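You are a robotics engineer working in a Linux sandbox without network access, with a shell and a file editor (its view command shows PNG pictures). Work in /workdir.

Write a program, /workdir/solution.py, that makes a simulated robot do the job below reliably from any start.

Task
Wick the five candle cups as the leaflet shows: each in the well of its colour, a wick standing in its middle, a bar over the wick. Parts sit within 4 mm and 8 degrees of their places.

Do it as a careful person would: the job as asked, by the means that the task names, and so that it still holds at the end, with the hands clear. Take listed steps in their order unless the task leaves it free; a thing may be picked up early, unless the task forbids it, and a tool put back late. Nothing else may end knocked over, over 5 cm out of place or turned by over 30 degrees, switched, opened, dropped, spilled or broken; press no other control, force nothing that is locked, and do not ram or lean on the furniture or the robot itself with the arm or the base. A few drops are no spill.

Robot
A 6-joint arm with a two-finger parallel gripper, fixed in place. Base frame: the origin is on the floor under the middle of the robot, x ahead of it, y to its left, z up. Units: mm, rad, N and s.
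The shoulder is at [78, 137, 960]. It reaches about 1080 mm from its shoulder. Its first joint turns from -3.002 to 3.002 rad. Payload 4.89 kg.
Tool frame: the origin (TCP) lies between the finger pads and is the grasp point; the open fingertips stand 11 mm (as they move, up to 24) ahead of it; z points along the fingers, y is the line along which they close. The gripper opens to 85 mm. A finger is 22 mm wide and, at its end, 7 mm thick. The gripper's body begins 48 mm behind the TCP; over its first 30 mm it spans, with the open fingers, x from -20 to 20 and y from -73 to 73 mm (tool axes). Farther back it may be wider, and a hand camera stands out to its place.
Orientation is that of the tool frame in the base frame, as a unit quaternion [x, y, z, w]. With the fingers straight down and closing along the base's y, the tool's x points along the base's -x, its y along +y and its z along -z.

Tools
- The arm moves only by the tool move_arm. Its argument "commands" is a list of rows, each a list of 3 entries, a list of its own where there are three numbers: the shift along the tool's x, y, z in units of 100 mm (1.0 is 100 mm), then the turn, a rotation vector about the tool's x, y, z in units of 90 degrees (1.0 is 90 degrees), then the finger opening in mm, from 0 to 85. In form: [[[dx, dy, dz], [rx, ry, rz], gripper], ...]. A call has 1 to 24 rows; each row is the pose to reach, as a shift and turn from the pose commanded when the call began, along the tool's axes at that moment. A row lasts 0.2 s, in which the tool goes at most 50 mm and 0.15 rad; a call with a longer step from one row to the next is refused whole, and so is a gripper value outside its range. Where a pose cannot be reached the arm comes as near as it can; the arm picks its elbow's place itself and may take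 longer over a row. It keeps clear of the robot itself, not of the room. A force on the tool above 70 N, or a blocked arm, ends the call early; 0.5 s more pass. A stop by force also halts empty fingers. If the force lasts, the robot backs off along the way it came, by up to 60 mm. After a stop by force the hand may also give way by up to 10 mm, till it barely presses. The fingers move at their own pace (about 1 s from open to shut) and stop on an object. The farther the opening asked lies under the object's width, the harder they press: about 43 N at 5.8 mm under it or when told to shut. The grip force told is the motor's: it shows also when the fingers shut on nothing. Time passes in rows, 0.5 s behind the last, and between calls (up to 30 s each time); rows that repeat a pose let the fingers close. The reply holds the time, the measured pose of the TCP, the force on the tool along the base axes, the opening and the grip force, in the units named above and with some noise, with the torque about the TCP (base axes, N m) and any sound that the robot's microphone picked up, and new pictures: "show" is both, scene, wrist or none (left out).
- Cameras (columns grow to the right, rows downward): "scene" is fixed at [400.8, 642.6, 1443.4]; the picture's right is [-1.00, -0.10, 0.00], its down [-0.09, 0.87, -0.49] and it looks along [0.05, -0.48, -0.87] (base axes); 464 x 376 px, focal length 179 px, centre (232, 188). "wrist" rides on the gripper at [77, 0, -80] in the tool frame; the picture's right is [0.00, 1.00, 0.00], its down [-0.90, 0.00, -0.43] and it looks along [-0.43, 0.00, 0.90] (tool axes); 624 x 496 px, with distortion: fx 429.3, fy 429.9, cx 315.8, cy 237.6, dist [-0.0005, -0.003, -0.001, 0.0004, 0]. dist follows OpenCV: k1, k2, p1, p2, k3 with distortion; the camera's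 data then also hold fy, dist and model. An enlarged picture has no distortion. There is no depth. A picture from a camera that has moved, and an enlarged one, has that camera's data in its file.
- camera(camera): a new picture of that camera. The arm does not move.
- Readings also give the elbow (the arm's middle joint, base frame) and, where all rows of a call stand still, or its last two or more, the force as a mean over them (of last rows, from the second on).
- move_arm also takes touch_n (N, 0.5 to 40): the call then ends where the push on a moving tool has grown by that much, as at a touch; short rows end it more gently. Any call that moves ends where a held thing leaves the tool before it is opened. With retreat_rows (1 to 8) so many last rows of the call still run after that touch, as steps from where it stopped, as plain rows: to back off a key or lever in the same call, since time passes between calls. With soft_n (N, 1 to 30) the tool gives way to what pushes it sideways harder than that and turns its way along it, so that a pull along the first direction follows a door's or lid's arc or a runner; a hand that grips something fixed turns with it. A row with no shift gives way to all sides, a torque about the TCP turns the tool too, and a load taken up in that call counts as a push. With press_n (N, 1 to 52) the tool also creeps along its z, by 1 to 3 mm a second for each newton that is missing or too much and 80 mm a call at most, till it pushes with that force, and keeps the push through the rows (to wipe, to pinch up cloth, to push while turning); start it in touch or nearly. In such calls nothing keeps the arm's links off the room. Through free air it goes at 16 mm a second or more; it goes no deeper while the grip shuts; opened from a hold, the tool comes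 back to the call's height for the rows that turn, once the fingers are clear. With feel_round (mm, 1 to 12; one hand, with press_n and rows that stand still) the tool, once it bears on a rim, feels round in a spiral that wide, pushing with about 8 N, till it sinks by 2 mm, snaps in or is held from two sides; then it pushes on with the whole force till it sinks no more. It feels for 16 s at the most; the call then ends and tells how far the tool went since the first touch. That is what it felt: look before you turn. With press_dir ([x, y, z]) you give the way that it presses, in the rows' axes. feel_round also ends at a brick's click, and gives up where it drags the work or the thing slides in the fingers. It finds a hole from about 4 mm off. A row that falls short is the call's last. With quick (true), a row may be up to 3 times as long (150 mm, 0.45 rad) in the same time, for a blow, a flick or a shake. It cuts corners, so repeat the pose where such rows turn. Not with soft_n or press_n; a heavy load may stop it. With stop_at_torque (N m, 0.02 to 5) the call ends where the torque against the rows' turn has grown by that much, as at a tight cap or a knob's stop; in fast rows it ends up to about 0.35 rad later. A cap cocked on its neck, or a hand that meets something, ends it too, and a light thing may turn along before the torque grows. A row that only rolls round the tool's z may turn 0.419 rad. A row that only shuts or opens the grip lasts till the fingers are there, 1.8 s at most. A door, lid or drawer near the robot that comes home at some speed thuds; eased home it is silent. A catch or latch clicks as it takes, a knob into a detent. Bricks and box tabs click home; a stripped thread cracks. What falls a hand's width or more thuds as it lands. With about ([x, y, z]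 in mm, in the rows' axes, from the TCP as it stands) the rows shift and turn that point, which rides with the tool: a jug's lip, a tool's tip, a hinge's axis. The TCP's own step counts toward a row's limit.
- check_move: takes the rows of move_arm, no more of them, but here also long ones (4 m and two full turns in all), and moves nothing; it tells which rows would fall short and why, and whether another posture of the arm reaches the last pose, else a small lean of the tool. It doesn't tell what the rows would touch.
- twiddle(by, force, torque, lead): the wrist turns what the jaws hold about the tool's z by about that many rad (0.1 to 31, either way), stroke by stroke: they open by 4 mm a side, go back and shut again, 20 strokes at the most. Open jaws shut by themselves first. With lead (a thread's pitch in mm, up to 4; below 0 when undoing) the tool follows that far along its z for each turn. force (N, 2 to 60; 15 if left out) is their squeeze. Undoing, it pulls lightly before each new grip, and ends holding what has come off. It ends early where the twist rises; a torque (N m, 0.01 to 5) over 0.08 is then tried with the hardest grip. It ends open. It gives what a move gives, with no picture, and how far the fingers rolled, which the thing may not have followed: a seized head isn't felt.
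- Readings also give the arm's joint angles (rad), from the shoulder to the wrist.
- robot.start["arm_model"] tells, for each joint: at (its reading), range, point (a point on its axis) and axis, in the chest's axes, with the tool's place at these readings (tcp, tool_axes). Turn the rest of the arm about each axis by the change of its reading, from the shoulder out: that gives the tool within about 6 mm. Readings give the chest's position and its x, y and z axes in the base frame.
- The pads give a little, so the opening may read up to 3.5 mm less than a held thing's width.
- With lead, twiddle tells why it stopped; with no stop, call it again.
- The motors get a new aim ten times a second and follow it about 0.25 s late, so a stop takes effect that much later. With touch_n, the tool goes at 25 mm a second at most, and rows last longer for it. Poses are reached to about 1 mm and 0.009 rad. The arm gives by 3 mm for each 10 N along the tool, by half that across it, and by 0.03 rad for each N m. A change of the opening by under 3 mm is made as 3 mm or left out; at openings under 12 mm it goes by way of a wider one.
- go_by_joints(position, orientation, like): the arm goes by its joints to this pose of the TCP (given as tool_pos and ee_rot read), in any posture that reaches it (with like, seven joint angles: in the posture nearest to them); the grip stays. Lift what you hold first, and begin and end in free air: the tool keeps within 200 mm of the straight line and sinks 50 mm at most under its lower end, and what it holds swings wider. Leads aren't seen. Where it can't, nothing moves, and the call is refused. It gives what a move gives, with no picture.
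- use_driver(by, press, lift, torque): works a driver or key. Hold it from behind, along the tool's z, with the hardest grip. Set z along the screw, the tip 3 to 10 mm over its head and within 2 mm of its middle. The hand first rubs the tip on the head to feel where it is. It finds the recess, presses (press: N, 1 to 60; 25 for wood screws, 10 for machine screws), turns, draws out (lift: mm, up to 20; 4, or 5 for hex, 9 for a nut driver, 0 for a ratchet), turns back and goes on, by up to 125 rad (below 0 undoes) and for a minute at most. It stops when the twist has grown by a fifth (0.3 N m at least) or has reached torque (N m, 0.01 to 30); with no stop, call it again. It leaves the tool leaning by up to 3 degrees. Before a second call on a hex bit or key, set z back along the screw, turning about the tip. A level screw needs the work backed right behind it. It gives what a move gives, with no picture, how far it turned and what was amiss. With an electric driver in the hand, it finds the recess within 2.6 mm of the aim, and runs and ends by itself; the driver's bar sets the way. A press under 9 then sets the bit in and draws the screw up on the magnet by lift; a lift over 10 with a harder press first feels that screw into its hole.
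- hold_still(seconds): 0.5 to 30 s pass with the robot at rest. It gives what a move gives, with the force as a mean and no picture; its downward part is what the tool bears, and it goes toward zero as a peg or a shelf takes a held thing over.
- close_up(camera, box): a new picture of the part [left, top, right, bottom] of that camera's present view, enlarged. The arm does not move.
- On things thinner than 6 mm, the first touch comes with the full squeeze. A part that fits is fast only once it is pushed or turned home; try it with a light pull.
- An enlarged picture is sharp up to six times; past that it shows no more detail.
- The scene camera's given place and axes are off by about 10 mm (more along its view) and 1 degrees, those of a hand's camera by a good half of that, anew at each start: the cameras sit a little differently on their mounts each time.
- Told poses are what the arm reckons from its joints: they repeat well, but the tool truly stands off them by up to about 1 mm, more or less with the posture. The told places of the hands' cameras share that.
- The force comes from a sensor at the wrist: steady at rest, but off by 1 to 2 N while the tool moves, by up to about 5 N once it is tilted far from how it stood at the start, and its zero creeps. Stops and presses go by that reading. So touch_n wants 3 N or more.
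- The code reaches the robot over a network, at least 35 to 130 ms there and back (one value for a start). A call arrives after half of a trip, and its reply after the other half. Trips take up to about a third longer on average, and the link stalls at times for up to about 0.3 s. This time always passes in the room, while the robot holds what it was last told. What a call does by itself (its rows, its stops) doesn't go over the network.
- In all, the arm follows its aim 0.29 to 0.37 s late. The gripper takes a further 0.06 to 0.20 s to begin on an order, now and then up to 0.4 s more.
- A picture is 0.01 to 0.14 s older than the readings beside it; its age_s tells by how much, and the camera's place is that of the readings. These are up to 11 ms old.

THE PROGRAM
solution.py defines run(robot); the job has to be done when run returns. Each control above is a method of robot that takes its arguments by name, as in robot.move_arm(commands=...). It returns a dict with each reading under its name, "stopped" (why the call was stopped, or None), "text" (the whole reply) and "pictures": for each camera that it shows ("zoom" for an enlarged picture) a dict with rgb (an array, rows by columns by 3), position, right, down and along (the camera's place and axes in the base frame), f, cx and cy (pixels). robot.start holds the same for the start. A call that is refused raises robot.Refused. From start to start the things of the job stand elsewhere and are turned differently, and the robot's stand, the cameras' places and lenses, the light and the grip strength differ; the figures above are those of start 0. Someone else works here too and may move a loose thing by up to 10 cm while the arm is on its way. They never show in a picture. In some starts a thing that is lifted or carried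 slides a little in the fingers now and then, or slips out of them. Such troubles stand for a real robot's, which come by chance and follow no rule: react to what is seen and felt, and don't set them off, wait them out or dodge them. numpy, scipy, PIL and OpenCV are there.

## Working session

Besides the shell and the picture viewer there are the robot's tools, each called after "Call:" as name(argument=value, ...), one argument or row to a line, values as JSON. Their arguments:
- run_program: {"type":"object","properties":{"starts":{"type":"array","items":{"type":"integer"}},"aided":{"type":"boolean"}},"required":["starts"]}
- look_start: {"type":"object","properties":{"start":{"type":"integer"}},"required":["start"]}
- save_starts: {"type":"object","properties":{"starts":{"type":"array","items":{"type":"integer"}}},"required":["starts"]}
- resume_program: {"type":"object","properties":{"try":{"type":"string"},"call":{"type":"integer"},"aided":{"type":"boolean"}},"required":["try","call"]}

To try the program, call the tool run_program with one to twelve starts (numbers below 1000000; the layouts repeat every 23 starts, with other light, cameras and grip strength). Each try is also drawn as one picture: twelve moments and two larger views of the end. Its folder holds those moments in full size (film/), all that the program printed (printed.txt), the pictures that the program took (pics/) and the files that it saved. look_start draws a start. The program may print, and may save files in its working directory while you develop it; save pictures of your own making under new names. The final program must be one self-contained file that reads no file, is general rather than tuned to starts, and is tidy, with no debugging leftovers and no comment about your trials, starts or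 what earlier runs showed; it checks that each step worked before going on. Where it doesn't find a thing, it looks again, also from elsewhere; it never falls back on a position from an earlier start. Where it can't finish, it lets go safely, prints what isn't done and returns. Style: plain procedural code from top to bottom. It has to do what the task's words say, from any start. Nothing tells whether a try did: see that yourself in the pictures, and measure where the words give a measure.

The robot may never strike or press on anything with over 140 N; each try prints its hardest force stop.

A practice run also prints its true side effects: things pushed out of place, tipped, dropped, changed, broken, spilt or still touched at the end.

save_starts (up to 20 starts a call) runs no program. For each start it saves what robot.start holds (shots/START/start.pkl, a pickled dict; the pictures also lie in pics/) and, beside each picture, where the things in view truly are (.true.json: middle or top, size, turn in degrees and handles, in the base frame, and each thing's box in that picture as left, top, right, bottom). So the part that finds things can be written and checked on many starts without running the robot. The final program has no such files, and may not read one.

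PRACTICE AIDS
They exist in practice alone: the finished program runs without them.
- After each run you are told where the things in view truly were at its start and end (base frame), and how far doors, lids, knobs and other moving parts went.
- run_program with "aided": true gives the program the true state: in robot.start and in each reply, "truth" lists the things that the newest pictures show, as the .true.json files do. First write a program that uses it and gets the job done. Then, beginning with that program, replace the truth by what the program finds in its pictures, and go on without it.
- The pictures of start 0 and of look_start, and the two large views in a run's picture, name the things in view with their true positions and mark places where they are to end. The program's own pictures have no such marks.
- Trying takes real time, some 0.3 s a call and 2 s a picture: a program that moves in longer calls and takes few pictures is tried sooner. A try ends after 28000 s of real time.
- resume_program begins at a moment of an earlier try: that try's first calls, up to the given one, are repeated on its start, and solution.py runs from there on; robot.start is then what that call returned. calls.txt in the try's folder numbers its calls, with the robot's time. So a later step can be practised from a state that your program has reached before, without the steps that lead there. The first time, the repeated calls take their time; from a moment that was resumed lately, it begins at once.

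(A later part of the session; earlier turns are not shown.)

View /workdir/tmp/x1.png

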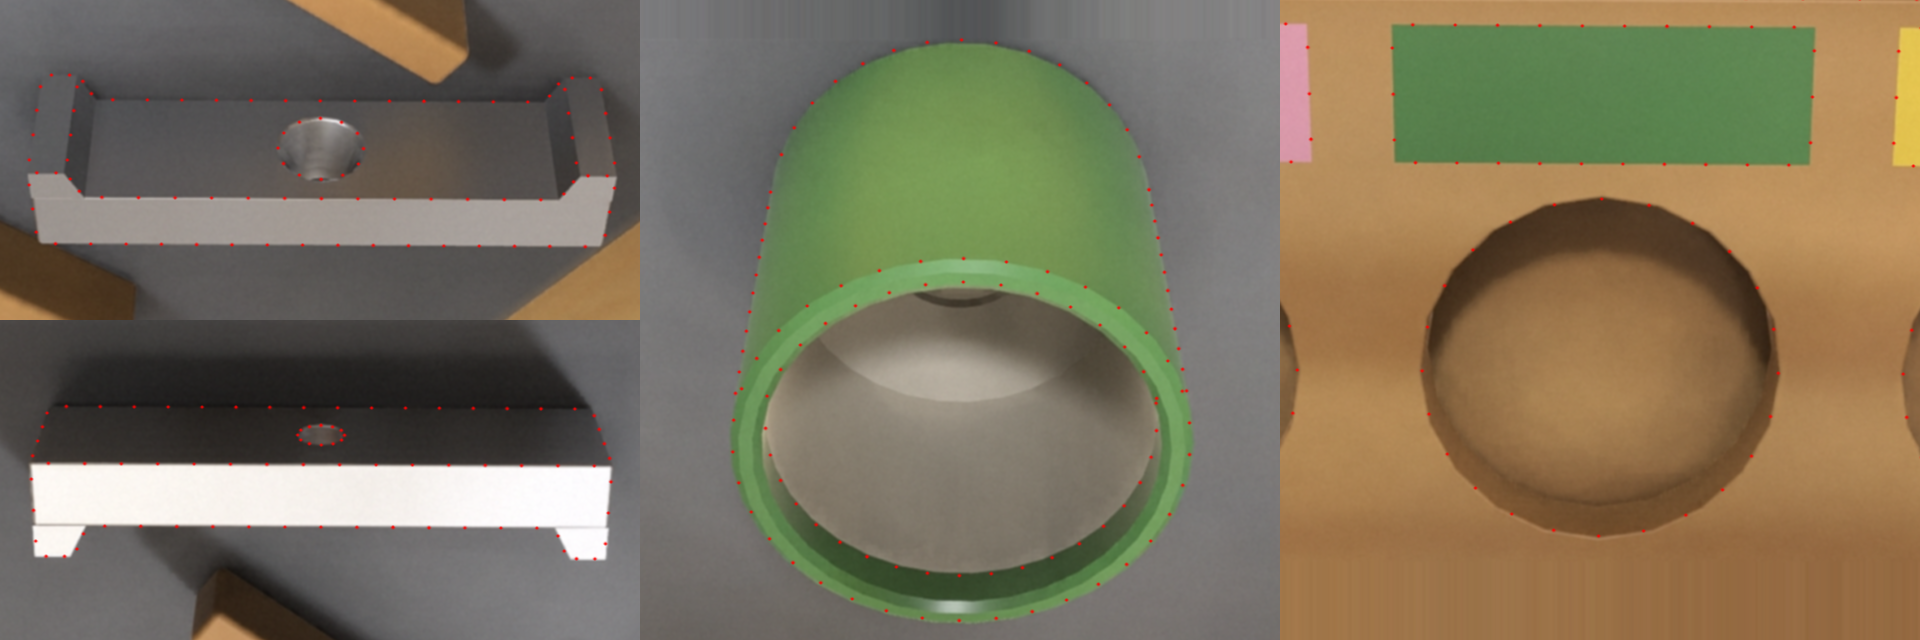

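```bash
cd /workdir; ls . src tmp runs; cat src/a_shapes.py
```

```text
.:
pics
runs
shots
solution.py
src
start0
tmp

runs:
002_start1
004_start0
005_start6
006_start6
007_start0
007_start1
007_start12
007_start14
007_start17
007_start20

src:
a_shapes.py
b_vision.py
c_find.py

tmp:
base.py
cal.pkl
core0.py
dev.py
geo.py
lst.py
m_a.png
m_b.png
mont.py
res.pkl
sheet.py
t1.py
t2.py
x1.png
x2.png
"""Wick five candle cups: cups into the wells of their colours, then wicks, then bars.

Lengths are in mm. A pose is a 4 x 4 matrix in the base frame. A part's own frame lies at its
middle, with z pointing up when it stands as it should.
"""
import itertools
from types import SimpleNamespace as Record

import cv2
import numpy as np
from numpy.linalg import inv, norm
from scipy.spatial.transform import Rotation

X, Y, Z = np.eye(3)

CAMERA_PLACE = (77, 0, -80)
CAMERA_AXES = np.array([(0, 1, 0), (-0.9028, 0, -0.43), (-0.43, 0, 0.9028)]).T

# The jig's and the board's frames lie in their top faces, with x along their length.
JIG_SIZE = (370, 96, 25)
WELLS = np.array([(72.0 * k, 8, 0) for k in range(-2, 3)])
LABELS = np.array([(72.0 * k, -34, 0.5) for k in range(-2, 3)])
WELL_DEPTH = 14
BOARD_SIZE = (860, 300, 9)
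RAILS = [(x, 35, 6) for x in (233, 267, 333, 367)]
RAIL_SIZE = (6, 140, 12)
HALF_HEIGHT = {"cup": 27.5, "wick": 40, "bar": 6}
ROD_RADIUS = 1.75
BAR_PROFILE = [(33, 6), (-33, 6), (-33, -6), (-28.7, -6), (-27, -2), (27, -2), (28.7, -6), (33, -6)]


# ---------------------------------------------------------------- poses

def frame(rotation=np.eye(3), position=(0, 0, 0)):
    pose = np.eye(4)
    pose[:3, :3], pose[:3, 3] = rotation, position
    return pose


def shift(*offset):
    return frame(position=offset)


def turn(axis, degrees):
    return frame(Rotation.from_rotvec(np.radians(degrees) * np.asarray(axis)).as_matrix())


def twist(vector):
    return frame(Rotation.from_rotvec(vector[3:]).as_matrix(), vector[:3])


def twist_of(pose):
    return np.r_[pose[:3, 3], Rotation.from_matrix(pose[:3, :3]).as_rotvec()]


def carry(pose, points):
    return np.asarray(points) @ pose[:3, :3].T + pose[:3, 3]


def unit(vector):
    return vector / (norm(vector, axis=-1, keepdims=True) + 1e-12)


def angle(a, b):
    return np.degrees(np.arccos(np.clip(unit(a) @ unit(b), -1, 1)))


def heading(vector):
    return np.degrees(np.arctan2(vector[1], vector[0]))


def distance(a, b):
    return norm(a[:3, 3] - b[:3, 3])


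def about_axis(position, axis):
    """Pose of a round part with this axis; its y is level."""
    return shift(*position) @ turn(Z, heading(axis)) @ turn(Y, angle(axis, Z))


def grid(*axes):
    return np.array(list(itertools.product(*axes)), float)


def span(half, step):
    return np.arange(-half, half + 0.01, step)


# ---------------------------------------------------------------- outlines
# An outline's row holds a point, the edge's direction and the normals of the two faces there.

def line(a, b, normal, other=None, step=4.0):
    a, b = np.array(a, float), np.array(b, float)
    count = max(2, int(norm(b - a) / step))
    along = (np.arange(count)[:, None] + 0.5) / count
    rest = np.r_[unit(b - a), normal, normal if other is None else other]
    return np.c_[a + along * (b - a), np.tile(rest, (count, 1))]


def ring(centre, radius, count, up=0, out=0):
    """A circle between a face looking up (1) or down (-1) and one looking out (1) or in (-1)."""
    turns = 2 * np.pi * np.arange(count) / count
    spokes = np.c_[np.cos(turns), np.sin(turns), np.zeros(count)]
    return np.c_[centre + radius * spokes, np.cross(Z, spokes),
                 np.tile(up * Z, (count, 1)), out * spokes]


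def rectangle(centre, length, width, step):
    corners = centre + np.array([(1, 1, 0), (-1, 1, 0), (-1, -1, 0), (1, -1, 0)]) * (length / 2, width / 2, 0)
    return np.vstack([line(corners[k - 1], corners[k], Z, step=step) for k in range(4)])


def bar_edges():
    corners = np.array([(x, 0, z) for x, z in BAR_PROFILE])
    normals = unit(np.cross(Y, np.roll(corners, 1, axis=0) - corners)) * -1
    edges = [ring(6 * Z, 2.75, 12, up=1), ring(-2 * Z, 5, 12, up=-1)]
    for k, corner in enumerate(corners):
        edges += [line(corners[k - 1] + side, corner + side, normals[k], side) for side in (8 * Y, -8 * Y)]
        if corner[2] != -2:
            edges.append(line(corner - 8 * Y, corner + 8 * Y, normals[k], normals[(k + 1) % 8]))
    return np.vstack(edges)


def finger_edges():
    """The light strips and the pads' rims of the fully open fingers, in the tool's frame."""
    ends = [((11, 44.15, -24), (11, 44.15, 4)), ((11, 49.25, -24), (11, 49.25, 4)),
            ((11, 44.7, -26.2), (11, 48.6, -26.2)), ((9.7, 44.2, 9.7), (9.7, 48, 9.7)),
            ((-11, 42.6, -20), (-11, 42.6, 4)), ((-6, 42.6, 11), (6, 42.6, 11))]
    return np.vstack([line(a * side, b * side, X, step=norm(a - b) / 8)
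                      for a, b in np.array(ends) for side in ((1, 1, 1), (1, -1, 1))])


EDGES = {
    "jig": np.vstack([rectangle(np.zeros(3), *JIG_SIZE[:2], 8)]
                     + [rectangle(label, 60, 20, 6) for label in LABELS]
                     + [ring(well, 26.65, 24, up=1) for well in WELLS]),
    "board": np.vstack([rectangle(np.zeros(3), *BOARD_SIZE[:2], 12)]
                       + [rectangle(rail + 6 * Z, *RAIL_SIZE[:2], 16) for rail in RAILS]),
    "fingers": finger_edges(),
    "cup": np.vstack([ring(26.9 * Z, 25.7, 36, up=1, out=1), ring(-26.9 * Z, 25.7, 36, up=-1, out=1)]),
    "wick": ring(-39.5 * Z, 10, 20, up=1, out=1),
    "bar": bar_edges(),
}
CUP_LIP = ring(26.9 * Z, 22.8, 36, out=1)
CUP_LINING = ring(22.5 * Z, 22.4, 36, out=-1)


def outline(kind, eye):
    """The edges that show from the point eye, in the thing's own frame."""
    edges = [EDGES[kind]]
    if kind in ("cup", "wick"):
        radius, low, high = (26, -25, 25) if kind == "cup" else (ROD_RADIUS, -33, 38)
        toward = unit(eye * (1, 1, 0))
        side = np.cross(Z, toward)
        sine = radius / max(norm(eye[:2]), radius)
        if sine < 0.9:
            for sign in (1, -1):
                foot = radius * (sine * toward + sign * np.sqrt(1 - sine ** 2) * side)
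                edges.append(line(foot + low * Z, foot + high * Z, unit(eye)))
        if kind == "cup" and eye[2] > 40:
            edges += [CUP_LIP, CUP_LINING]
        if kind == "wick":
            end = 38.6 * Z + 1.4 * np.cross(unit(eye - 40 * Z), side)
            edges.append(line(end - 0.4 * side, end + 0.4 * side, unit(eye), step=0.2))
    edges = np.vstack(edges)
    sight = eye - edges[:, :3]
    return edges[((sight * edges[:, 6:9]).sum(1) > 0) | ((sight * edges[:, 9:]).sum(1) > 0)]


def fingertip(gap):
    """How far the fingertips stand ahead of the TCP at this opening."""
    return np.interp(gap, (0, 16, 35, 52, 66, 85), (23.8, 24.1, 22.9, 20.5, 17.2, 11))


def finger_boxes(gap):
    """Lowest and highest corners of boxes around the finger on the tool's +y side."""
    half, tip = gap / 2, fingertip(gap)
    return [((-11, half, tip - 38), (11, half + 7, tip)),
            ((-7.5, half + 7, tip - 38), (7.5, half + 13, tip - 9)),
            ((-14, half + 1, tip - 62), (14, half + 19, tip - 36)),
            ((-20, half + 12, tip - 85), (20, half + 31 + 0.2 * (85 - gap), tip - 44))]
```

```bash
cd /workdir; cat src/b_vision.py
```

```text
# ---------------------------------------------------------------- pictures

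def make_view(picture, gap, mount):
    """An undistorted picture with its edge strengths and the camera's corrected pose."""
    lens = np.array([[picture["f"], 0, picture["cx"]],
                     [0, picture.get("fy", picture["f"]), picture["cy"]], [0, 0, 1]])
    rgb = cv2.undistort(picture["rgb"], lens, np.array(picture.get("dist", np.zeros(5))))
    smooth = cv2.GaussianBlur(rgb.astype(np.float32), (0, 0), 0.7)
    gx, gy = cv2.Sobel(smooth, -1, 1, 0) / 8, cv2.Sobel(smooth, -1, 0, 1) / 8
    axes = Rotation.from_matrix(np.c_[picture["right"], picture["down"], picture["along"]])
    told = frame(axes.as_matrix(), picture["position"])
    view = Record(lens=lens, rgb=smooth, gap=gap, told=told, spread={},
                  tool=told @ inv(frame(CAMERA_AXES, CAMERA_PLACE)),
                  tensor=np.dstack([(gx * gx).sum(2), (gx * gy).sum(2), (gy * gy).sum(2)]))
    set_mount(view, mount)
    return view


def set_mount(view, mount):
    """Correct the camera's pose and mark the pixels that the fingers leave free."""
    view.camera = view.told @ mount
    view.free = np.zeros(view.rgb.shape[:2], np.uint8)
    view.free[4:-4, 4:-4] = 1
    for (low, high), side in itertools.product(finger_boxes(view.gap), (1, -1)):
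        corners = project(view, carry(view.tool, grid(*zip(low, high)) * (1, side, 1)))
        cv2.fillConvexPoly(view.free, cv2.convexHull(corners.astype(np.int32)), 0)
    view.free = cv2.erode(view.free, np.ones((5, 5), np.uint8))


def project(view, points):
    rays = (points - view.camera[:3, 3]) @ (view.camera[:3, :3] @ view.lens.T)
    return rays[..., :2] / np.maximum(rays[..., 2:], 1)


def on_level(view, pixels, height):
    """Where the rays through these pixels meet the level plane at this height."""
    rays = np.c_[pixels, np.ones(len(pixels))] @ inv(view.lens).T @ view.camera[:3, :3].T
    return view.camera[:3, 3] + rays * (height - view.camera[2, 3]) / np.minimum(rays[:, 2:], -0.05)


def sample(image, pixels, mode=cv2.INTER_LINEAR):
    maps = np.atleast_2d(pixels[..., 0]), np.atleast_2d(pixels[..., 1])
    values = cv2.remap(image, maps[0].astype(np.float32), maps[1].astype(np.float32), mode)
    return values.reshape(pixels.shape[:-1] + image.shape[2:])


def in_sight(view, points):
    return sample(view.free, project(view, points), cv2.INTER_NEAREST) > 0


def hue_and_saturation(rgb):
    hsv = cv2.cvtColor(np.float32(rgb).reshape(-1, 1, 3), cv2.COLOR_RGB2HSV).reshape(np.shape(rgb))
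    return hsv[..., 0], hsv[..., 1]


def hue_gap(a, b):
    return abs((a - b + 180) % 360 - 180)


def colour_at(views, points):
    """The median colour of those of the points that the views show."""
    seen = np.vstack([sample(view.rgb, project(view, points))[in_sight(view, points)] for view in views])
    return np.median(seen, axis=0) if len(seen) else np.zeros(3)


# ---------------------------------------------------------------- fitting outlines to pictures

def drawn(view, kind, pose, floor=-np.inf):
    """The outline's points above the floor, their pixels and the pixels' normals."""
    edges = outline(kind, carry(inv(pose), view.camera[:3, 3]))
    points = carry(pose, edges[:, :3])
    edges, points = edges[points[:, 2] > floor], points[points[:, 2] > floor]
    pixels = project(view, points)
    along = unit(project(view, points + 0.1 * edges[:, 3:6] @ pose[:3, :3].T) - pixels)
    return points, pixels, along[:, ::-1] * (-1, 1)


def strength(tensor, normal):
    """How much steeper the picture is across a line with this normal than along it."""
    nx, ny = normal[..., 0], normal[..., 1]
    across = tensor[..., 0] * nx * nx + 2 * tensor[..., 1] * nx * ny + tensor[..., 2] * ny * ny
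    along = tensor[..., 0] + tensor[..., 2] - across
    return np.maximum(np.sqrt(np.maximum(across, 0)) - np.sqrt(np.maximum(along, 0)), 0)


def evidence(steepness):
    return steepness ** 2 / (steepness ** 2 + 16)


def match(view, kind, pose, reach, floor=-np.inf):
    """For each outline point in sight: the picture's edge within reach (pixels) across it."""
    points, pixels, normals = drawn(view, kind, pose, floor)
    total = len(points)
    if kind != "fingers" and total:
        keep = in_sight(view, points)
        points, pixels, normals = points[keep], pixels[keep], normals[keep]
    if len(points) < 6:
        return None
    steps = span(reach + 0.5, 0.5)
    tensor = sample(view.tensor, pixels[:, None] + steps[:, None] * normals[:, None], cv2.INTER_CUBIC)
    profile = strength(tensor, normals[:, None])
    before, here, after = profile[:, :-2], profile[:, 1:-1], profile[:, 2:]
    merit = (here >= before) * (here > after) * evidence(here) * here ** 0.25
    best = np.arange(len(points)), np.argmax(merit * np.exp(-(steps[1:-1] / reach) ** 2), axis=1)
    bend = np.minimum(before[best] - 2 * here[best] + after[best], -1e-6)
    offset = steps[1:-1][best[1]] + np.clip(0.25 * (before[best] - after[best]) / bend, -0.25, 0.25)
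    return Record(points=points, pixels=pixels, normals=normals, offset=offset,
                  weight=evidence(here[best]) * (merit[best] > 0), share=len(points) / total)


def equations(view, found, reach, about):
    """Weighted rows that tell how a twist in the frame `about` moves the outline onto the edges."""
    rays = (found.points - view.camera[:3, 3]) @ view.camera[:3, :3]
    slope = found.normals * np.diag(view.lens)[:2] / rays[:, 2:]
    pull = np.c_[slope, -(slope * rays[:, :2]).sum(1) / rays[:, 2]] @ view.camera[:3, :3].T @ about[:3, :3]
    weight = np.sqrt(found.weight / (1 + (3 * found.offset / reach) ** 2))
    rows = np.c_[pull, np.cross(carry(inv(about), found.points), pull)]
    return rows * weight[:, None], found.offset * weight


def fit(views, kind, pose, reaches=(5, 5, 4, 3, 2, 2), floor=-np.inf, prior=None, slack=None):
    """Draw a pose onto the pictures' edges; slack (mm, rad) ties it to the prior pose."""
    prior = pose if prior is None else prior
    stiffness = np.diag(1 / np.array((10, 10, 10, 0.5, 0.5, 0.5) if slack is None else slack))
    for reach in reaches:
        rows, sides = [stiffness], [stiffness @ twist_of(inv(pose) @ prior)]
        for view in views:
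            found = match(view, kind, pose, reach, floor)
            if found:
                row, side = equations(view, found, reach, pose)
                rows.append(row)
                sides.append(side)
        pose = pose @ twist(np.linalg.lstsq(np.vstack(rows), np.concatenate(sides), rcond=None)[0])
    return pose


def agreement(view, kind, pose, floor=-np.inf, share=0.5):
    """The part of the outline that lies on edges of the picture; None if too little is in sight."""
    found = match(view, kind, pose, 3, floor)
    if not found or found.share < share:
        return None
    leeway = max(0.9, 190 / distance(view.camera, pose))
    return np.mean(found.weight * np.exp(-0.5 * (found.offset / leeway) ** 2))


def score(views, kind, pose, floor=-np.inf, least=1):
    """The mean agreement of the views, without the worst third, in which the thing may be hidden."""
    marks = sorted((m for m in (agreement(view, kind, pose, floor) for view in views) if m is not None),
                   reverse=True)
    return np.mean(marks[:len(marks) - len(marks) // 3]) if len(marks) >= least else 0.0


def coarse_tensor(view, blur):
    """Edge directions with evened-out strength, spread by so many pixels."""
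    if blur not in view.spread:
        power = view.tensor[..., :1] + view.tensor[..., 2:]
        even = view.tensor / (power + 30)
        ridge = np.dstack([even[..., 0] - even[..., 2], 2 * even[..., 1]])
        view.spread[blur] = cv2.GaussianBlur(ridge, (0, 0), blur) * (0.5 + 0.5 * blur)
    return view.spread[blur]


def sweep(views, kind, pose, offsets, blur, floor=-np.inf):
    """The best of many shifts (base axes) of a pose, with a rough mark for it."""
    total, count = np.zeros(len(offsets)), np.full(len(offsets), 20.0)
    for view in views:
        points, _, normals = drawn(view, kind, pose, floor)
        if len(points) == 0:
            continue
        pixels = project(view, points + offsets[:, None])
        doubled = np.c_[normals[:, 0] ** 2 - normals[:, 1] ** 2, 2 * normals[:, 0] * normals[:, 1]]
        free = sample(view.free, pixels, cv2.INTER_NEAREST) if kind != "fingers" else 1.0
        marks = np.clip((sample(coarse_tensor(view, blur), pixels) * doubled).sum(2), 0, 1)
        total += (marks * free).sum(1)
        count += (np.ones_like(marks) * free).sum(1)
    best = np.argmax(total / count)
    return shift(*offsets[best]) @ pose, total[best] / count[best]


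def best_fit(views, kind, guesses, offsets, blur, tries=3, floor=-np.inf, least=1, slack=None):
    """Sweep every guess, fit the most promising ones, and give the best pose with its score."""
    swept = sorted((sweep(views, kind, guess, offsets, blur, floor) for guess in guesses),
                   key=lambda pair: -pair[1])
    reaches = (2 * blur + 2, 2 * blur + 1, 4, 3, 3, 2, 2)
    poses = [fit(views, kind, pose, reaches, floor, slack=slack) for pose, _ in swept[:tries]]
    return max(((pose, score(views, kind, pose, floor, least)) for pose in poses), key=lambda pair: pair[1])


# ---------------------------------------------------------------- the jig, the camera's mount, the board

def spot_jig(view):
    """A rough pose of the jig from its row of coloured labels, or None."""
    hue, saturation = hue_and_saturation(view.rgb)
    blobs = []
    for low, high in ((44, 70), (80, 170), (190, 245), (250, 310), (315, 368)):
        mask = (hue_gap(hue, (low + high) / 2) < (high - low) / 2) & (saturation > 0.22) & (view.free > 0)
        mask = cv2.morphologyEx(np.uint8(mask), cv2.MORPH_OPEN, np.ones((7, 7), np.uint8))
        _, _, stats, centres = cv2.connectedComponentsWithStats(mask)
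        blobs += [(low, centre) for centre, area in zip(centres[1:], stats[1:, 4]) if 200 < area < 6000]
    eye, guesses = view.camera[:3, 3], []
    spots = [(colour, on_level(view, [centre], eye[2] - 1)[0] - eye) for colour, centre in blobs]
    for (colour, a), (other, b) in itertools.permutations(spots, 2):
        drop = 72 / norm(b - a)
        if colour == other or not 250 < drop < 650:
            continue
        for k in range(4):
            guess = shift(*(eye + drop * a)) @ turn(Z, heading(b - a)) @ shift(*-LABELS[k])
            near = {c for c, spot in spots
                    if norm(carry(guess, LABELS) - eye - drop * spot, axis=1).min() < 12}
            if len(near) >= 3:
                guesses.append(guess)
    if not guesses:
        return None
    offsets = grid(span(6, 3), span(6, 3), span(12, 6))
    pose, mark = best_fit([view], "jig", guesses, offsets, 3, tries=5, slack=(20, 20, 20, 0.02, 0.02, 0.5))
    return pose if mark > 0.4 else None


def centre_on_fingers(views):
    """A shift of the camera's mount that lets the open fingers' outline fall on them."""
    riding = [Record(**{**vars(view), "camera": inv(view.tool) @ view.told}) for view in views]
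    axes, pose = riding[0].camera[:3, :3], np.eye(4)
    for offsets, blur in ((grid(span(12, 1), span(12, 1), span(28, 2)), 2.5),
                          (grid(span(2, 0.4), span(2, 0.4), span(4, 0.8)), 1)):
        pose, _ = sweep(riding, "fingers", pose, offsets @ axes.T, blur)
    return shift(*(-pose[:3, 3] @ axes))


def calibrate(views, jig):
    """The camera's true pose relative to its told one, from the fingers and the jig, and the jig."""
    mount = centre_on_fingers(views)
    for view in views:
        set_mount(view, mount)
    jig, _ = sweep(views, "jig", jig, grid(span(12, 3), span(12, 3), span(24, 3)), 4)
    for reach in (10, 10, 8, 6, 4, 3, 3, 2, 2, 2):
        rows, sides = [np.diag([0.01] * 3 + [1] * 3 + [0.05] * 3 + [20] * 3)], [np.zeros(12)]
        for view in views:
            found = match(view, "jig", jig, reach)
            if found:
                row, side = equations(view, found, reach, jig)
                rows.append(np.c_[row, -equations(view, found, reach, view.camera)[0]])
                sides.append(side)
            row, side = equations(view, match(view, "fingers", view.tool, 3), 3, view.camera)
            rows.append(np.c_[0 * row, -row])
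            sides.append(side)
        step = np.linalg.lstsq(np.vstack(rows), np.concatenate(sides), rcond=None)[0]
        jig, mount = jig @ twist(step[:6]), mount @ twist(step[6:])
        for view in views:
            set_mount(view, mount)
    return mount, shift(*jig[:3, 3]) @ turn(Z, heading(jig[:3, 0]))


def facing_robot(jig):
    """The jig's frame, turned so that its y points away from the robot."""
    return jig if jig[:2, 1] @ jig[:2, 3] > 0 else jig @ turn(Z, 180)


def find_board(views, jig):
    guesses = [facing_robot(jig) @ shift(0, -100, -JIG_SIZE[2]) @ turn(Z, yaw) for yaw in span(8, 2)]
    pose, _ = best_fit(views, "board", guesses, grid(span(120, 8), span(120, 8), [0]), 4,
                       slack=(20, 20, 0.01, 1e-5, 1e-5, 0.5))
    return shift(*pose[:3, 3]) @ turn(Z, heading(pose[:3, 0]))


def label_colours(views, jig):
    patch = grid(span(20, 10), span(5, 5), [0])
    return np.array([colour_at(views, carry(jig, label + patch)) for label in LABELS])
```

```bash
cd /workdir; cat src/c_find.py; cat tmp/dev.py tmp/base.py tmp/t2.py tmp/t1.py; cat solution.py
```

```text
# ---------------------------------------------------------------- finding the parts

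MAP_STEP = 1.5
ACCEPT = {"cup": 0.45, "wick": 0.5, "bar": 0.5}


def ground(world, points):
    """The height of the table, the board or the jig under these points."""
    points = np.asarray(points, float)
    heights = np.full(points.shape[:-1], world.board[2, 3] - BOARD_SIZE[2])
    for pose, size in ((world.board, BOARD_SIZE), (world.jig, JIG_SIZE)):
        inside = (abs(carry(inv(pose), points)[..., :2]) < np.array(size[:2]) / 2).all(-1)
        heights = np.where(inside, pose[2, 3], heights)
    return heights


def ground_map(world):
    """A grid of points on the ground, over the board and the table around it."""
    x, y = np.meshgrid(span(570, MAP_STEP), np.arange(-390, 280, MAP_STEP))
    points = carry(world.board, np.dstack([x, y, 0 * x]))
    points[..., 2] = ground(world, points)
    return points


def map_of(views, points, layer):
    """The mean of layer(view, pixels) over the views that show each point of a grid."""
    total, count = 0, 0
    for view in views:
        pixels = project(view, points)
        free = sample(view.free, pixels, cv2.INTER_NEAREST)[..., None]
        total, count = total + np.atleast_3d(layer(view, pixels)) * free, count + free
    return np.float32(total / np.maximum(count, 1.3))


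def peaks(values, count, least, spacing):
    rows, columns = np.nonzero((values >= cv2.dilate(values, np.ones((spacing, spacing)))) & (values > least))
    order = np.argsort(-values[rows, columns])[:count]
    return list(zip(rows[order], columns[order]))


def stroke(degrees, length, along=0.0, across=0.0):
    """A filter that averages a map over a line at this heading and offset."""
    kernel = np.zeros((55, 55), np.float32)
    points = carry(turn(Z, degrees), grid(along + span(length / 2, 0.5), [across], [0]))
    columns, rows = np.int32(np.round(27 + points[:, :2] / MAP_STEP)).T
    np.add.at(kernel, (rows, columns), 1 / len(points))
    return kernel


def cup_colour(world, views, pose):
    """The number of the well whose label has the colour of the cup at this pose, or None."""
    hues, saturations = hue_and_saturation(world.colours)
    hue, saturation = hue_and_saturation(colour_at(views, carry(pose, ring(27.5 * Z, 24.3, 24)[:, :3])))
    well = int(np.argmin(hue_gap(hues, hue)))
    return well if hue_gap(hues[well], hue) < 25 and saturation > 0.4 * saturations[well] else None


def cup_seeds(world, views):
    seeds = []
    for view in views:
        hue, saturation = hue_and_saturation(view.rgb)
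        for tint, vivid in zip(*hue_and_saturation(world.colours)):
            mask = (hue_gap(hue, tint) < (6 if 30 < tint < 70 else 20)) & (saturation > 0.8 * vivid)
            mask = cv2.morphologyEx(np.uint8(mask) & view.free, cv2.MORPH_CLOSE, np.ones((5, 5), np.uint8))
            for contour in cv2.findContours(mask, cv2.RETR_EXTERNAL, cv2.CHAIN_APPROX_SIMPLE)[0]:
                centre, sides, _ = cv2.minAreaRect(contour)
                spot = on_level(view, [centre], world.board[2, 3] + 30)[0]
                scale = (spot - view.camera[:3, 3]) @ view.camera[:3, 2] / view.lens[0, 0]
                local = carry(inv(world.board), spot)
                if (40 < min(sides) * scale and max(sides) * scale < 115 and abs(local[0]) < 570
                        and -390 < local[1] < 230 and all(norm(spot - seed) > 14 for seed in seeds)):
                    seeds.append(spot)
    for seed in seeds:
        place = shift(seed[0], seed[1], ground(world, seed) + 27)
        guesses = ([place, place @ turn(Y, 180)]
                   + [shift(0, 0, -3) @ place @ turn(Z, yaw) @ turn(Y, 17) for yaw in range(0, 360, 45)]
                   + [place @ turn(Z, yaw) @ turn(Y, 90) for yaw in range(0, 360, 20)])
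        yield guesses, grid(span(15, 3), span(15, 3), [-7, 0, 7])


def wick_seeds(world, views):
    for view in views:
        light = view.rgb.min(axis=2)
        ridge = cv2.morphologyEx(light, cv2.MORPH_TOPHAT, np.ones((11, 11)))
        view.ridge = cv2.dilate(np.minimum(ridge / (0.3 * light + 10), 1), np.ones((2, 2)))
    points = ground_map(world)
    levels = [map_of(views, points + height * Z, lambda view, pixels: sample(view.ridge, pixels))[..., 0]
              for height in (5, 15, 30, 45, 60, 75)]
    for spot in peaks(np.mean(levels[1:], axis=0) + np.min(levels[1:], axis=0), 12, 0.6, 9):
        yield [shift(*(points[spot] + 40 * Z))], grid(span(4, 1), span(4, 1), [0])
    yaws = np.arange(0, 180, 4)
    lines = np.array([cv2.filter2D(levels[0], -1, stroke(yaw, 70)) for yaw in yaws])
    for spot in peaks(lines.max(0) - np.median(lines, axis=0), 10, 0.3, 21):
        way = turn(Z, yaws[np.argmax(lines[:, spot[0], spot[1]])] + heading(world.board[:3, 0]))
        place = shift(*(points[spot] + 6 * Z)) @ way
        yield ([place @ turn(Z, yaw) @ turn(Y, tilt) for yaw in (0, 180) for tilt in (96, 89)],
               grid(span(15, 1.5), span(3, 1), [-3, 0, 3]) @ way[:3, :3].T)


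def bar_seeds(world, views):
    def edges_and_greyness(view, pixels):
        flat = sample(view.rgb, pixels)
        gx, gy = cv2.Sobel(flat, -1, 1, 0) / 8, cv2.Sobel(flat, -1, 0, 1) / 8
        xx, xy, yy = (gx * gx).sum(2), (gx * gy).sum(2), (gy * gy).sum(2)
        grey = flat.min(2) > 0.66 * flat.max(2)
        return np.dstack([(xx - yy) / (xx + yy + 30), 2 * xy / (xx + yy + 30), grey])

    points, yaws, best = ground_map(world), np.arange(0, 180, 7.5), 0
    for height in (11, 18):
        cosine, sine, grey = cv2.split(map_of(views, points + height * Z, edges_and_greyness))
        marks = []
        for yaw in yaws:
            across = cosine * np.cos(np.radians(2 * yaw)) + sine * np.sin(np.radians(2 * yaw))
            sides = [cv2.filter2D(np.maximum(-across, 0), -1, stroke(yaw, 60, across=y)) for y in (7, -7)]
            ends = cv2.filter2D(np.maximum(across, 0), -1,
                                stroke(yaw + 90, 10, across=32.5) + stroke(yaw + 90, 10, across=-32.5))
            inside = cv2.filter2D(grey, -1, stroke(yaw, 60))
            marks.append((np.minimum(*sides) + 0.3 * ends) * inside ** 2)
        best = np.maximum(best, np.float32(marks))
    for spot in peaks(best.max(0), 22, 0.25, 11):
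        way = turn(Z, yaws[np.argmax(best[:, spot[0], spot[1]])] + heading(world.board[:3, 0]))
        place = shift(*(points[spot] + 8 * Z)) @ way
        yield ([place @ turn(Y, pitch) @ turn(X, roll) for pitch in (0, 11, -11)
                for roll in (0, 28, -28, 90, -90, 180)],
               grid(span(6, 2), span(6, 2), span(7.5, 2.5)) @ way[:3, :3].T)


def lowest(kind, pose):
    return carry(pose, EDGES[kind][:, :3] if kind != "wick" else np.vstack([EDGES[kind][:, :3], 40 * Z]))[:, 2].min()


def is_real(world, views, kind, pose):
    """Whether a fitted part rests at a possible height and has a possible colour."""
    if not -13 < lowest(kind, pose) - world.board[2, 3] < (30 if kind == "cup" else 90):
        return False
    if kind == "cup":
        return cup_colour(world, views, pose) is not None
    middle = grid([0], [0], span(28, 4)) if kind == "wick" else grid(span(28, 4), [0], [3])
    colour = colour_at(views, carry(pose, middle))
    return colour.min() > 0.6 * colour.max()


def same_thing(kind, a, b):
    return distance(a, b) < {"cup": 40, "wick": 15, "bar": 13}[kind]


def find_parts(world, views, kind):
    """The parts of this kind that at least two of the views show, the surest first."""
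    found = []
    for guesses, offsets in {"cup": cup_seeds, "wick": wick_seeds, "bar": bar_seeds}[kind](world, views):
        near = [view for view in views if in_sight(view, guesses[0][None, :3, 3])[0]]
        near = sorted(near, key=lambda view: distance(view.camera, guesses[0]))[:5]
        if len(near) < 2:
            continue
        pose, mark = best_fit(near, kind, guesses, offsets, 2 if kind == "cup" else 1.2, tries=4, least=2)
        if mark > ACCEPT[kind] and is_real(world, near, kind, pose):
            found.append(Record(kind=kind, pose=pose, mark=mark,
                                colour=cup_colour(world, near, pose) if kind == "cup" else None))
    parts = []
    for part in sorted(found, key=lambda part: -part.mark):
        if not any(same_thing(kind, part.pose, other.pose) or (kind == "cup" and part.colour == other.colour)
                   for other in parts):
            parts.append(part)
    return parts

import sys,glob,pickle,time,json
import numpy as np, cv2
for f in sorted(glob.glob('/workdir/src/[a-y]_*.py')): exec(compile(open(f).read(),f,'exec'))
np.set_printoptions(precision=1,suppress=True,linewidth=170)
def toolof(o): return frame(Rotation.from_quat(o['ee_rot']).as_matrix(),o['tool_pos'])
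def vof(o,mount=np.eye(4)): return make_view(o['pictures']['wrist'],o['finger_gap'],mount)
def overlay(v,items,sc=1,crop=None,floor=-1e9):
    im=np.uint8(np.clip(v.rgb,0,255))[:,:,::-1].copy(); im[v.free==0]=im[v.free==0]//4*3
    im=cv2.resize(im,None,fx=sc,fy=sc,interpolation=cv2.INTER_CUBIC)
    for kind,pose in items:
        for u in drawn(v,kind,pose,floor)[1]:
            if abs(u).max()<2000: cv2.circle(im,tuple(np.int32(((u+.5)*sc-.5)*16)),int(16*(1 if sc>1 else .7)),(0,0,255),-1,cv2.LINE_AA,4)
    if crop:
        c=np.int32(project(v,crop[0][:3,3])*sc); im=cv2.getRectSubPix(im,(crop[1],crop[1]),(float(c[0]),float(c[1])))
    return im
def sheet(ims,cols,out='/workdir/tmp/x1.png'):
    ims=list(ims)
    while len(ims)%cols: ims.append(np.zeros_like(ims[0]))
    cv2.imwrite(out,np.vstack([np.hstack(ims[k:k+cols]) for k in range(0,len(ims),cols)]))
import numpy as np, cv2, pickle
from scipy.spatial.transform import Rotation as Rot

def down(yaw_deg, pitch_deg=0.0):
    """yaw 0: tool x along -base x; yaw 90: tool x along -base y (camera looks to +y)"""
    R0=np.diag([-1.,1,-1])
    return Rot.from_euler('z',yaw_deg,degrees=True).as_matrix()@R0@Rot.from_euler('y',pitch_deg,degrees=True).as_matrix()

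class Arm:
    def __init__(s,robot):
        s.r=robot; s.upd(robot.start); s.g=85.; s.n=0
    def upd(s,o):
        s.o=o; s.p=np.array(o['tool_pos'],float); s.R=Rot.from_quat(o['ee_rot']).as_matrix()
    def go(s,p=None,R=None,g=None,step=40,**kw):
        p=s.p.copy() if p is None else np.array(p,float); R=s.R if R is None else R
        if g is not None: s.g=g
        while True:
            d=s.R.T@(p-s.p); rv=Rot.from_matrix(s.R.T@R).as_rotvec()
            n=max(1,int(np.ceil(max(np.linalg.norm(d)/step,np.linalg.norm(rv)/0.14))))
            rows=[[list(d*k/n/100),list(rv*k/n/(np.pi/2)),s.g] for k in range(1,min(n,24)+1)]
            o=s.r.move_arm(commands=rows,**kw); s.upd(o)
            if o['stopped']: print('STOP',o['stopped'])
            if n<=24 or o['stopped']: return o
    def snap(s,name,box=None):
        if box is None:
            o=s.r.camera(camera='wrist'); pic=o['pictures']['wrist']
        else:
            o=s.r.close_up(camera='wrist',box=box); pic=o['pictures']['zoom']
        cv2.imwrite(name+'.png',pic['rgb'][:,:,::-1])
        pickle.dump((pic,o.get('truth'),s.p,s.R),open(name+'.pkl','wb'))
        return o

CAM=np.array([77.,0,-80]); 
def look_pose(target,dist,yaw,pitch):
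    R=down(yaw,pitch)
    al=R@np.array([-0.43,0,0.9029])
    return np.array(target)-al*dist-R@CAM,R
exec(open('tmp/dev.py').read())
cal=pickle.load(open('tmp/cal.pkl','rb'))
NM={'cup':'candle cup','wick':'tabbed wick','bar':'centring bar'}
for k in ACCEPT: ACCEPT[k]=0.3
res={}
for s in map(int,sys.argv[2:] or cal):
    m,j,b,col=cal[s]; world=Record(jig=j,board=b,colours=col)
    os_=[pickle.load(open(f'runs/007_start{s}/v{k}.pkl','rb')) for k in range(9)]
    vs=[vof(o,m) for o in os_]
    T={(t['name'],tuple(t['centre'])):t for o in os_ for t in o['truth']}.values()
    for kind in sys.argv[1].split(','):
        t0=time.time(); P=find_parts(world,vs,kind); tr=[t for t in T if t['name']==NM[kind]]; out=[]; hit=set()
        for p in P:
            d=[norm(p.pose[:3,3]-t['centre']) for t in tr]; i=np.argmin(d)
            if d[i]<12: hit.add(i); out.append('%.2f e%.1f dz%.1f t%d/%d'%(p.mark,d[i],p.pose[2,3]-tr[i]['centre'][2],angle(p.pose[:3,2],Z),tr[i]['tilt']))
            else: out.append('FALSE %.2f %s'%(p.mark,np.int32(p.pose[:3,3])))
        print(s,kind,'%.1fs'%(time.time()-t0),' | '.join(out),'MISS' if len(hit)<len(tr) else '',[t['centre'] for i,t in enumerate(tr) if i not in hit] or '')
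        res[s,kind]=[(p.kind,p.pose) for p in P]
pickle.dump(res,open('tmp/res.pkl','wb'))
exec(open('tmp/dev.py').read())
cal={}
for s in (0,1,12,14,17,20):
    os_=[pickle.load(open(f'runs/007_start{s}/v{k}.pkl','rb')) for k in range(9)]
    vs=[vof(o) for o in os_]; t=time.time()
    js=[spot_jig(v) for v in vs[:3]]; t1=time.time()
    j=[x for x in js if x is not None][0]
    m,j=calibrate(vs[:3],j); m3=twist_of(m); j3=j[:3,3]
    m,j=calibrate(vs,j); t2=time.time(); b=find_board(vs,j)
    print(s,[None if x is None else np.round(x[2,3]) for x in js],'3:',m3[:3],np.degrees(m3[3:])*10,j3,'9:',m[:3,3],np.degrees(twist_of(m)[3:])*10,j[:3,3],'%.1f'%heading(j[:3,0]),'sc %.2f %.2f'%(score(vs,'jig',j),np.mean([agreement(v,'fingers',v.tool) for v in vs])))
    print('    board',b[:3,3],'%.1f %.2f'%(heading(b[:3,0]),score(vs,'board',b)),np.round(hue_and_saturation(label_colours(vs,j))[0]),hue_and_saturation(label_colours(vs,j))[1]*10,'t %.1f %.1f %.1f'%(t1-t,t2-t1,time.time()-t2))
    cal[s]=(m,j,b,label_colours(vs,j))
pickle.dump(cal,open('tmp/cal.pkl','wb'))
import numpy as np, cv2, pickle
from scipy.spatial.transform import Rotation as Rot

def down(yaw_deg, pitch_deg=0.0):
    """yaw 0: tool x along -base x; yaw 90: tool x along -base y (camera looks to +y)"""
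    R0=np.diag([-1.,1,-1])
    return Rot.from_euler('z',yaw_deg,degrees=True).as_matrix()@R0@Rot.from_euler('y',pitch_deg,degrees=True).as_matrix()

class Arm:
    def __init__(s,robot):
        s.r=robot; s.upd(robot.start); s.g=85.; s.n=0
    def upd(s,o):
        s.o=o; s.p=np.array(o['tool_pos'],float); s.R=Rot.from_quat(o['ee_rot']).as_matrix()
    def go(s,p=None,R=None,g=None,step=40,**kw):
        p=s.p.copy() if p is None else np.array(p,float); R=s.R if R is None else R
        if g is not None: s.g=g
        while True:
            d=s.R.T@(p-s.p); rv=Rot.from_matrix(s.R.T@R).as_rotvec()
            n=max(1,int(np.ceil(max(np.linalg.norm(d)/step,np.linalg.norm(rv)/0.14))))
            rows=[[list(d*k/n/100),list(rv*k/n/(np.pi/2)),s.g] for k in range(1,min(n,24)+1)]
            o=s.r.move_arm(commands=rows,**kw); s.upd(o)
            if o['stopped']: print('STOP',o['stopped'])
            if n<=24 or o['stopped']: return o
    def snap(s,name,box=None):
        if box is None:
            o=s.r.camera(camera='wrist'); pic=o['pictures']['wrist']
        else:
            o=s.r.close_up(camera='wrist',box=box); pic=o['pictures']['zoom']
        cv2.imwrite(name+'.png',pic['rgb'][:,:,::-1])
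        pickle.dump((pic,o.get('truth'),s.p,s.R),open(name+'.pkl','wb'))
        return o

CAM=np.array([77.,0,-80]); 
def look_pose(target,dist,yaw,pitch):
    R=down(yaw,pitch)
    al=R@np.array([-0.43,0,0.9029])
    return np.array(target)-al*dist-R@CAM,R
JIG={0:(405,684),1:(301,719),2:(208,723),3:(205,684),4:(186,674),5:(205,684),6:(205,684),7:(355,684),8:(305,684),9:(205,684),10:(355,734),11:(129,669),12:(255,684),13:(264,763),14:(105,684),15:(255,684),16:(255,671),17:(354,675),18:(255,684),19:(105,684),20:(405,684),21:(305,734),22:(391,730)}
def run(robot):
    a=Arm(robot)
    def shot(p,R,name):
        o=a.go(p,R); o=robot.move_arm(commands=[[[0,0,0],[0,0,0],85]],show='wrist'); a.upd(o)
        pickle.dump(o,open(name+'.pkl','wb')); print(name,np.round(p),o['tool_pos'],o['t'])
        return o
    o=shot([230,480,1110],down(90,5),'v0')
    o=robot.close_up(camera='wrist',box=[0,290,240,496]); pickle.dump(o,open('fz.pkl','wb'))
    th=pickle.load(open('v0.pkl','rb'))['truth']
    jx,jy=[t['centre'][:2] for t in th if t['name']=='pouring jig'][0]
    views=[((jx,jy-40),340,150,0),((jx,jy-40),340,30,0),
           ((jx+300,jy-60),340,60,0),((jx+300,jy-110),340,125,0),((jx+230,jy-250),340,90,15),
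           ((jx-30,jy-200),380,90,20),((jx-270,jy-160),380,110,20),((jx-230,jy-170),340,170,0)]
    for k,(t,dist,yaw,pitch) in enumerate(views):
        p,R=look_pose([t[0],t[1],760],dist,yaw,pitch)
        shot(p,R,'v%d'%(k+1))
```

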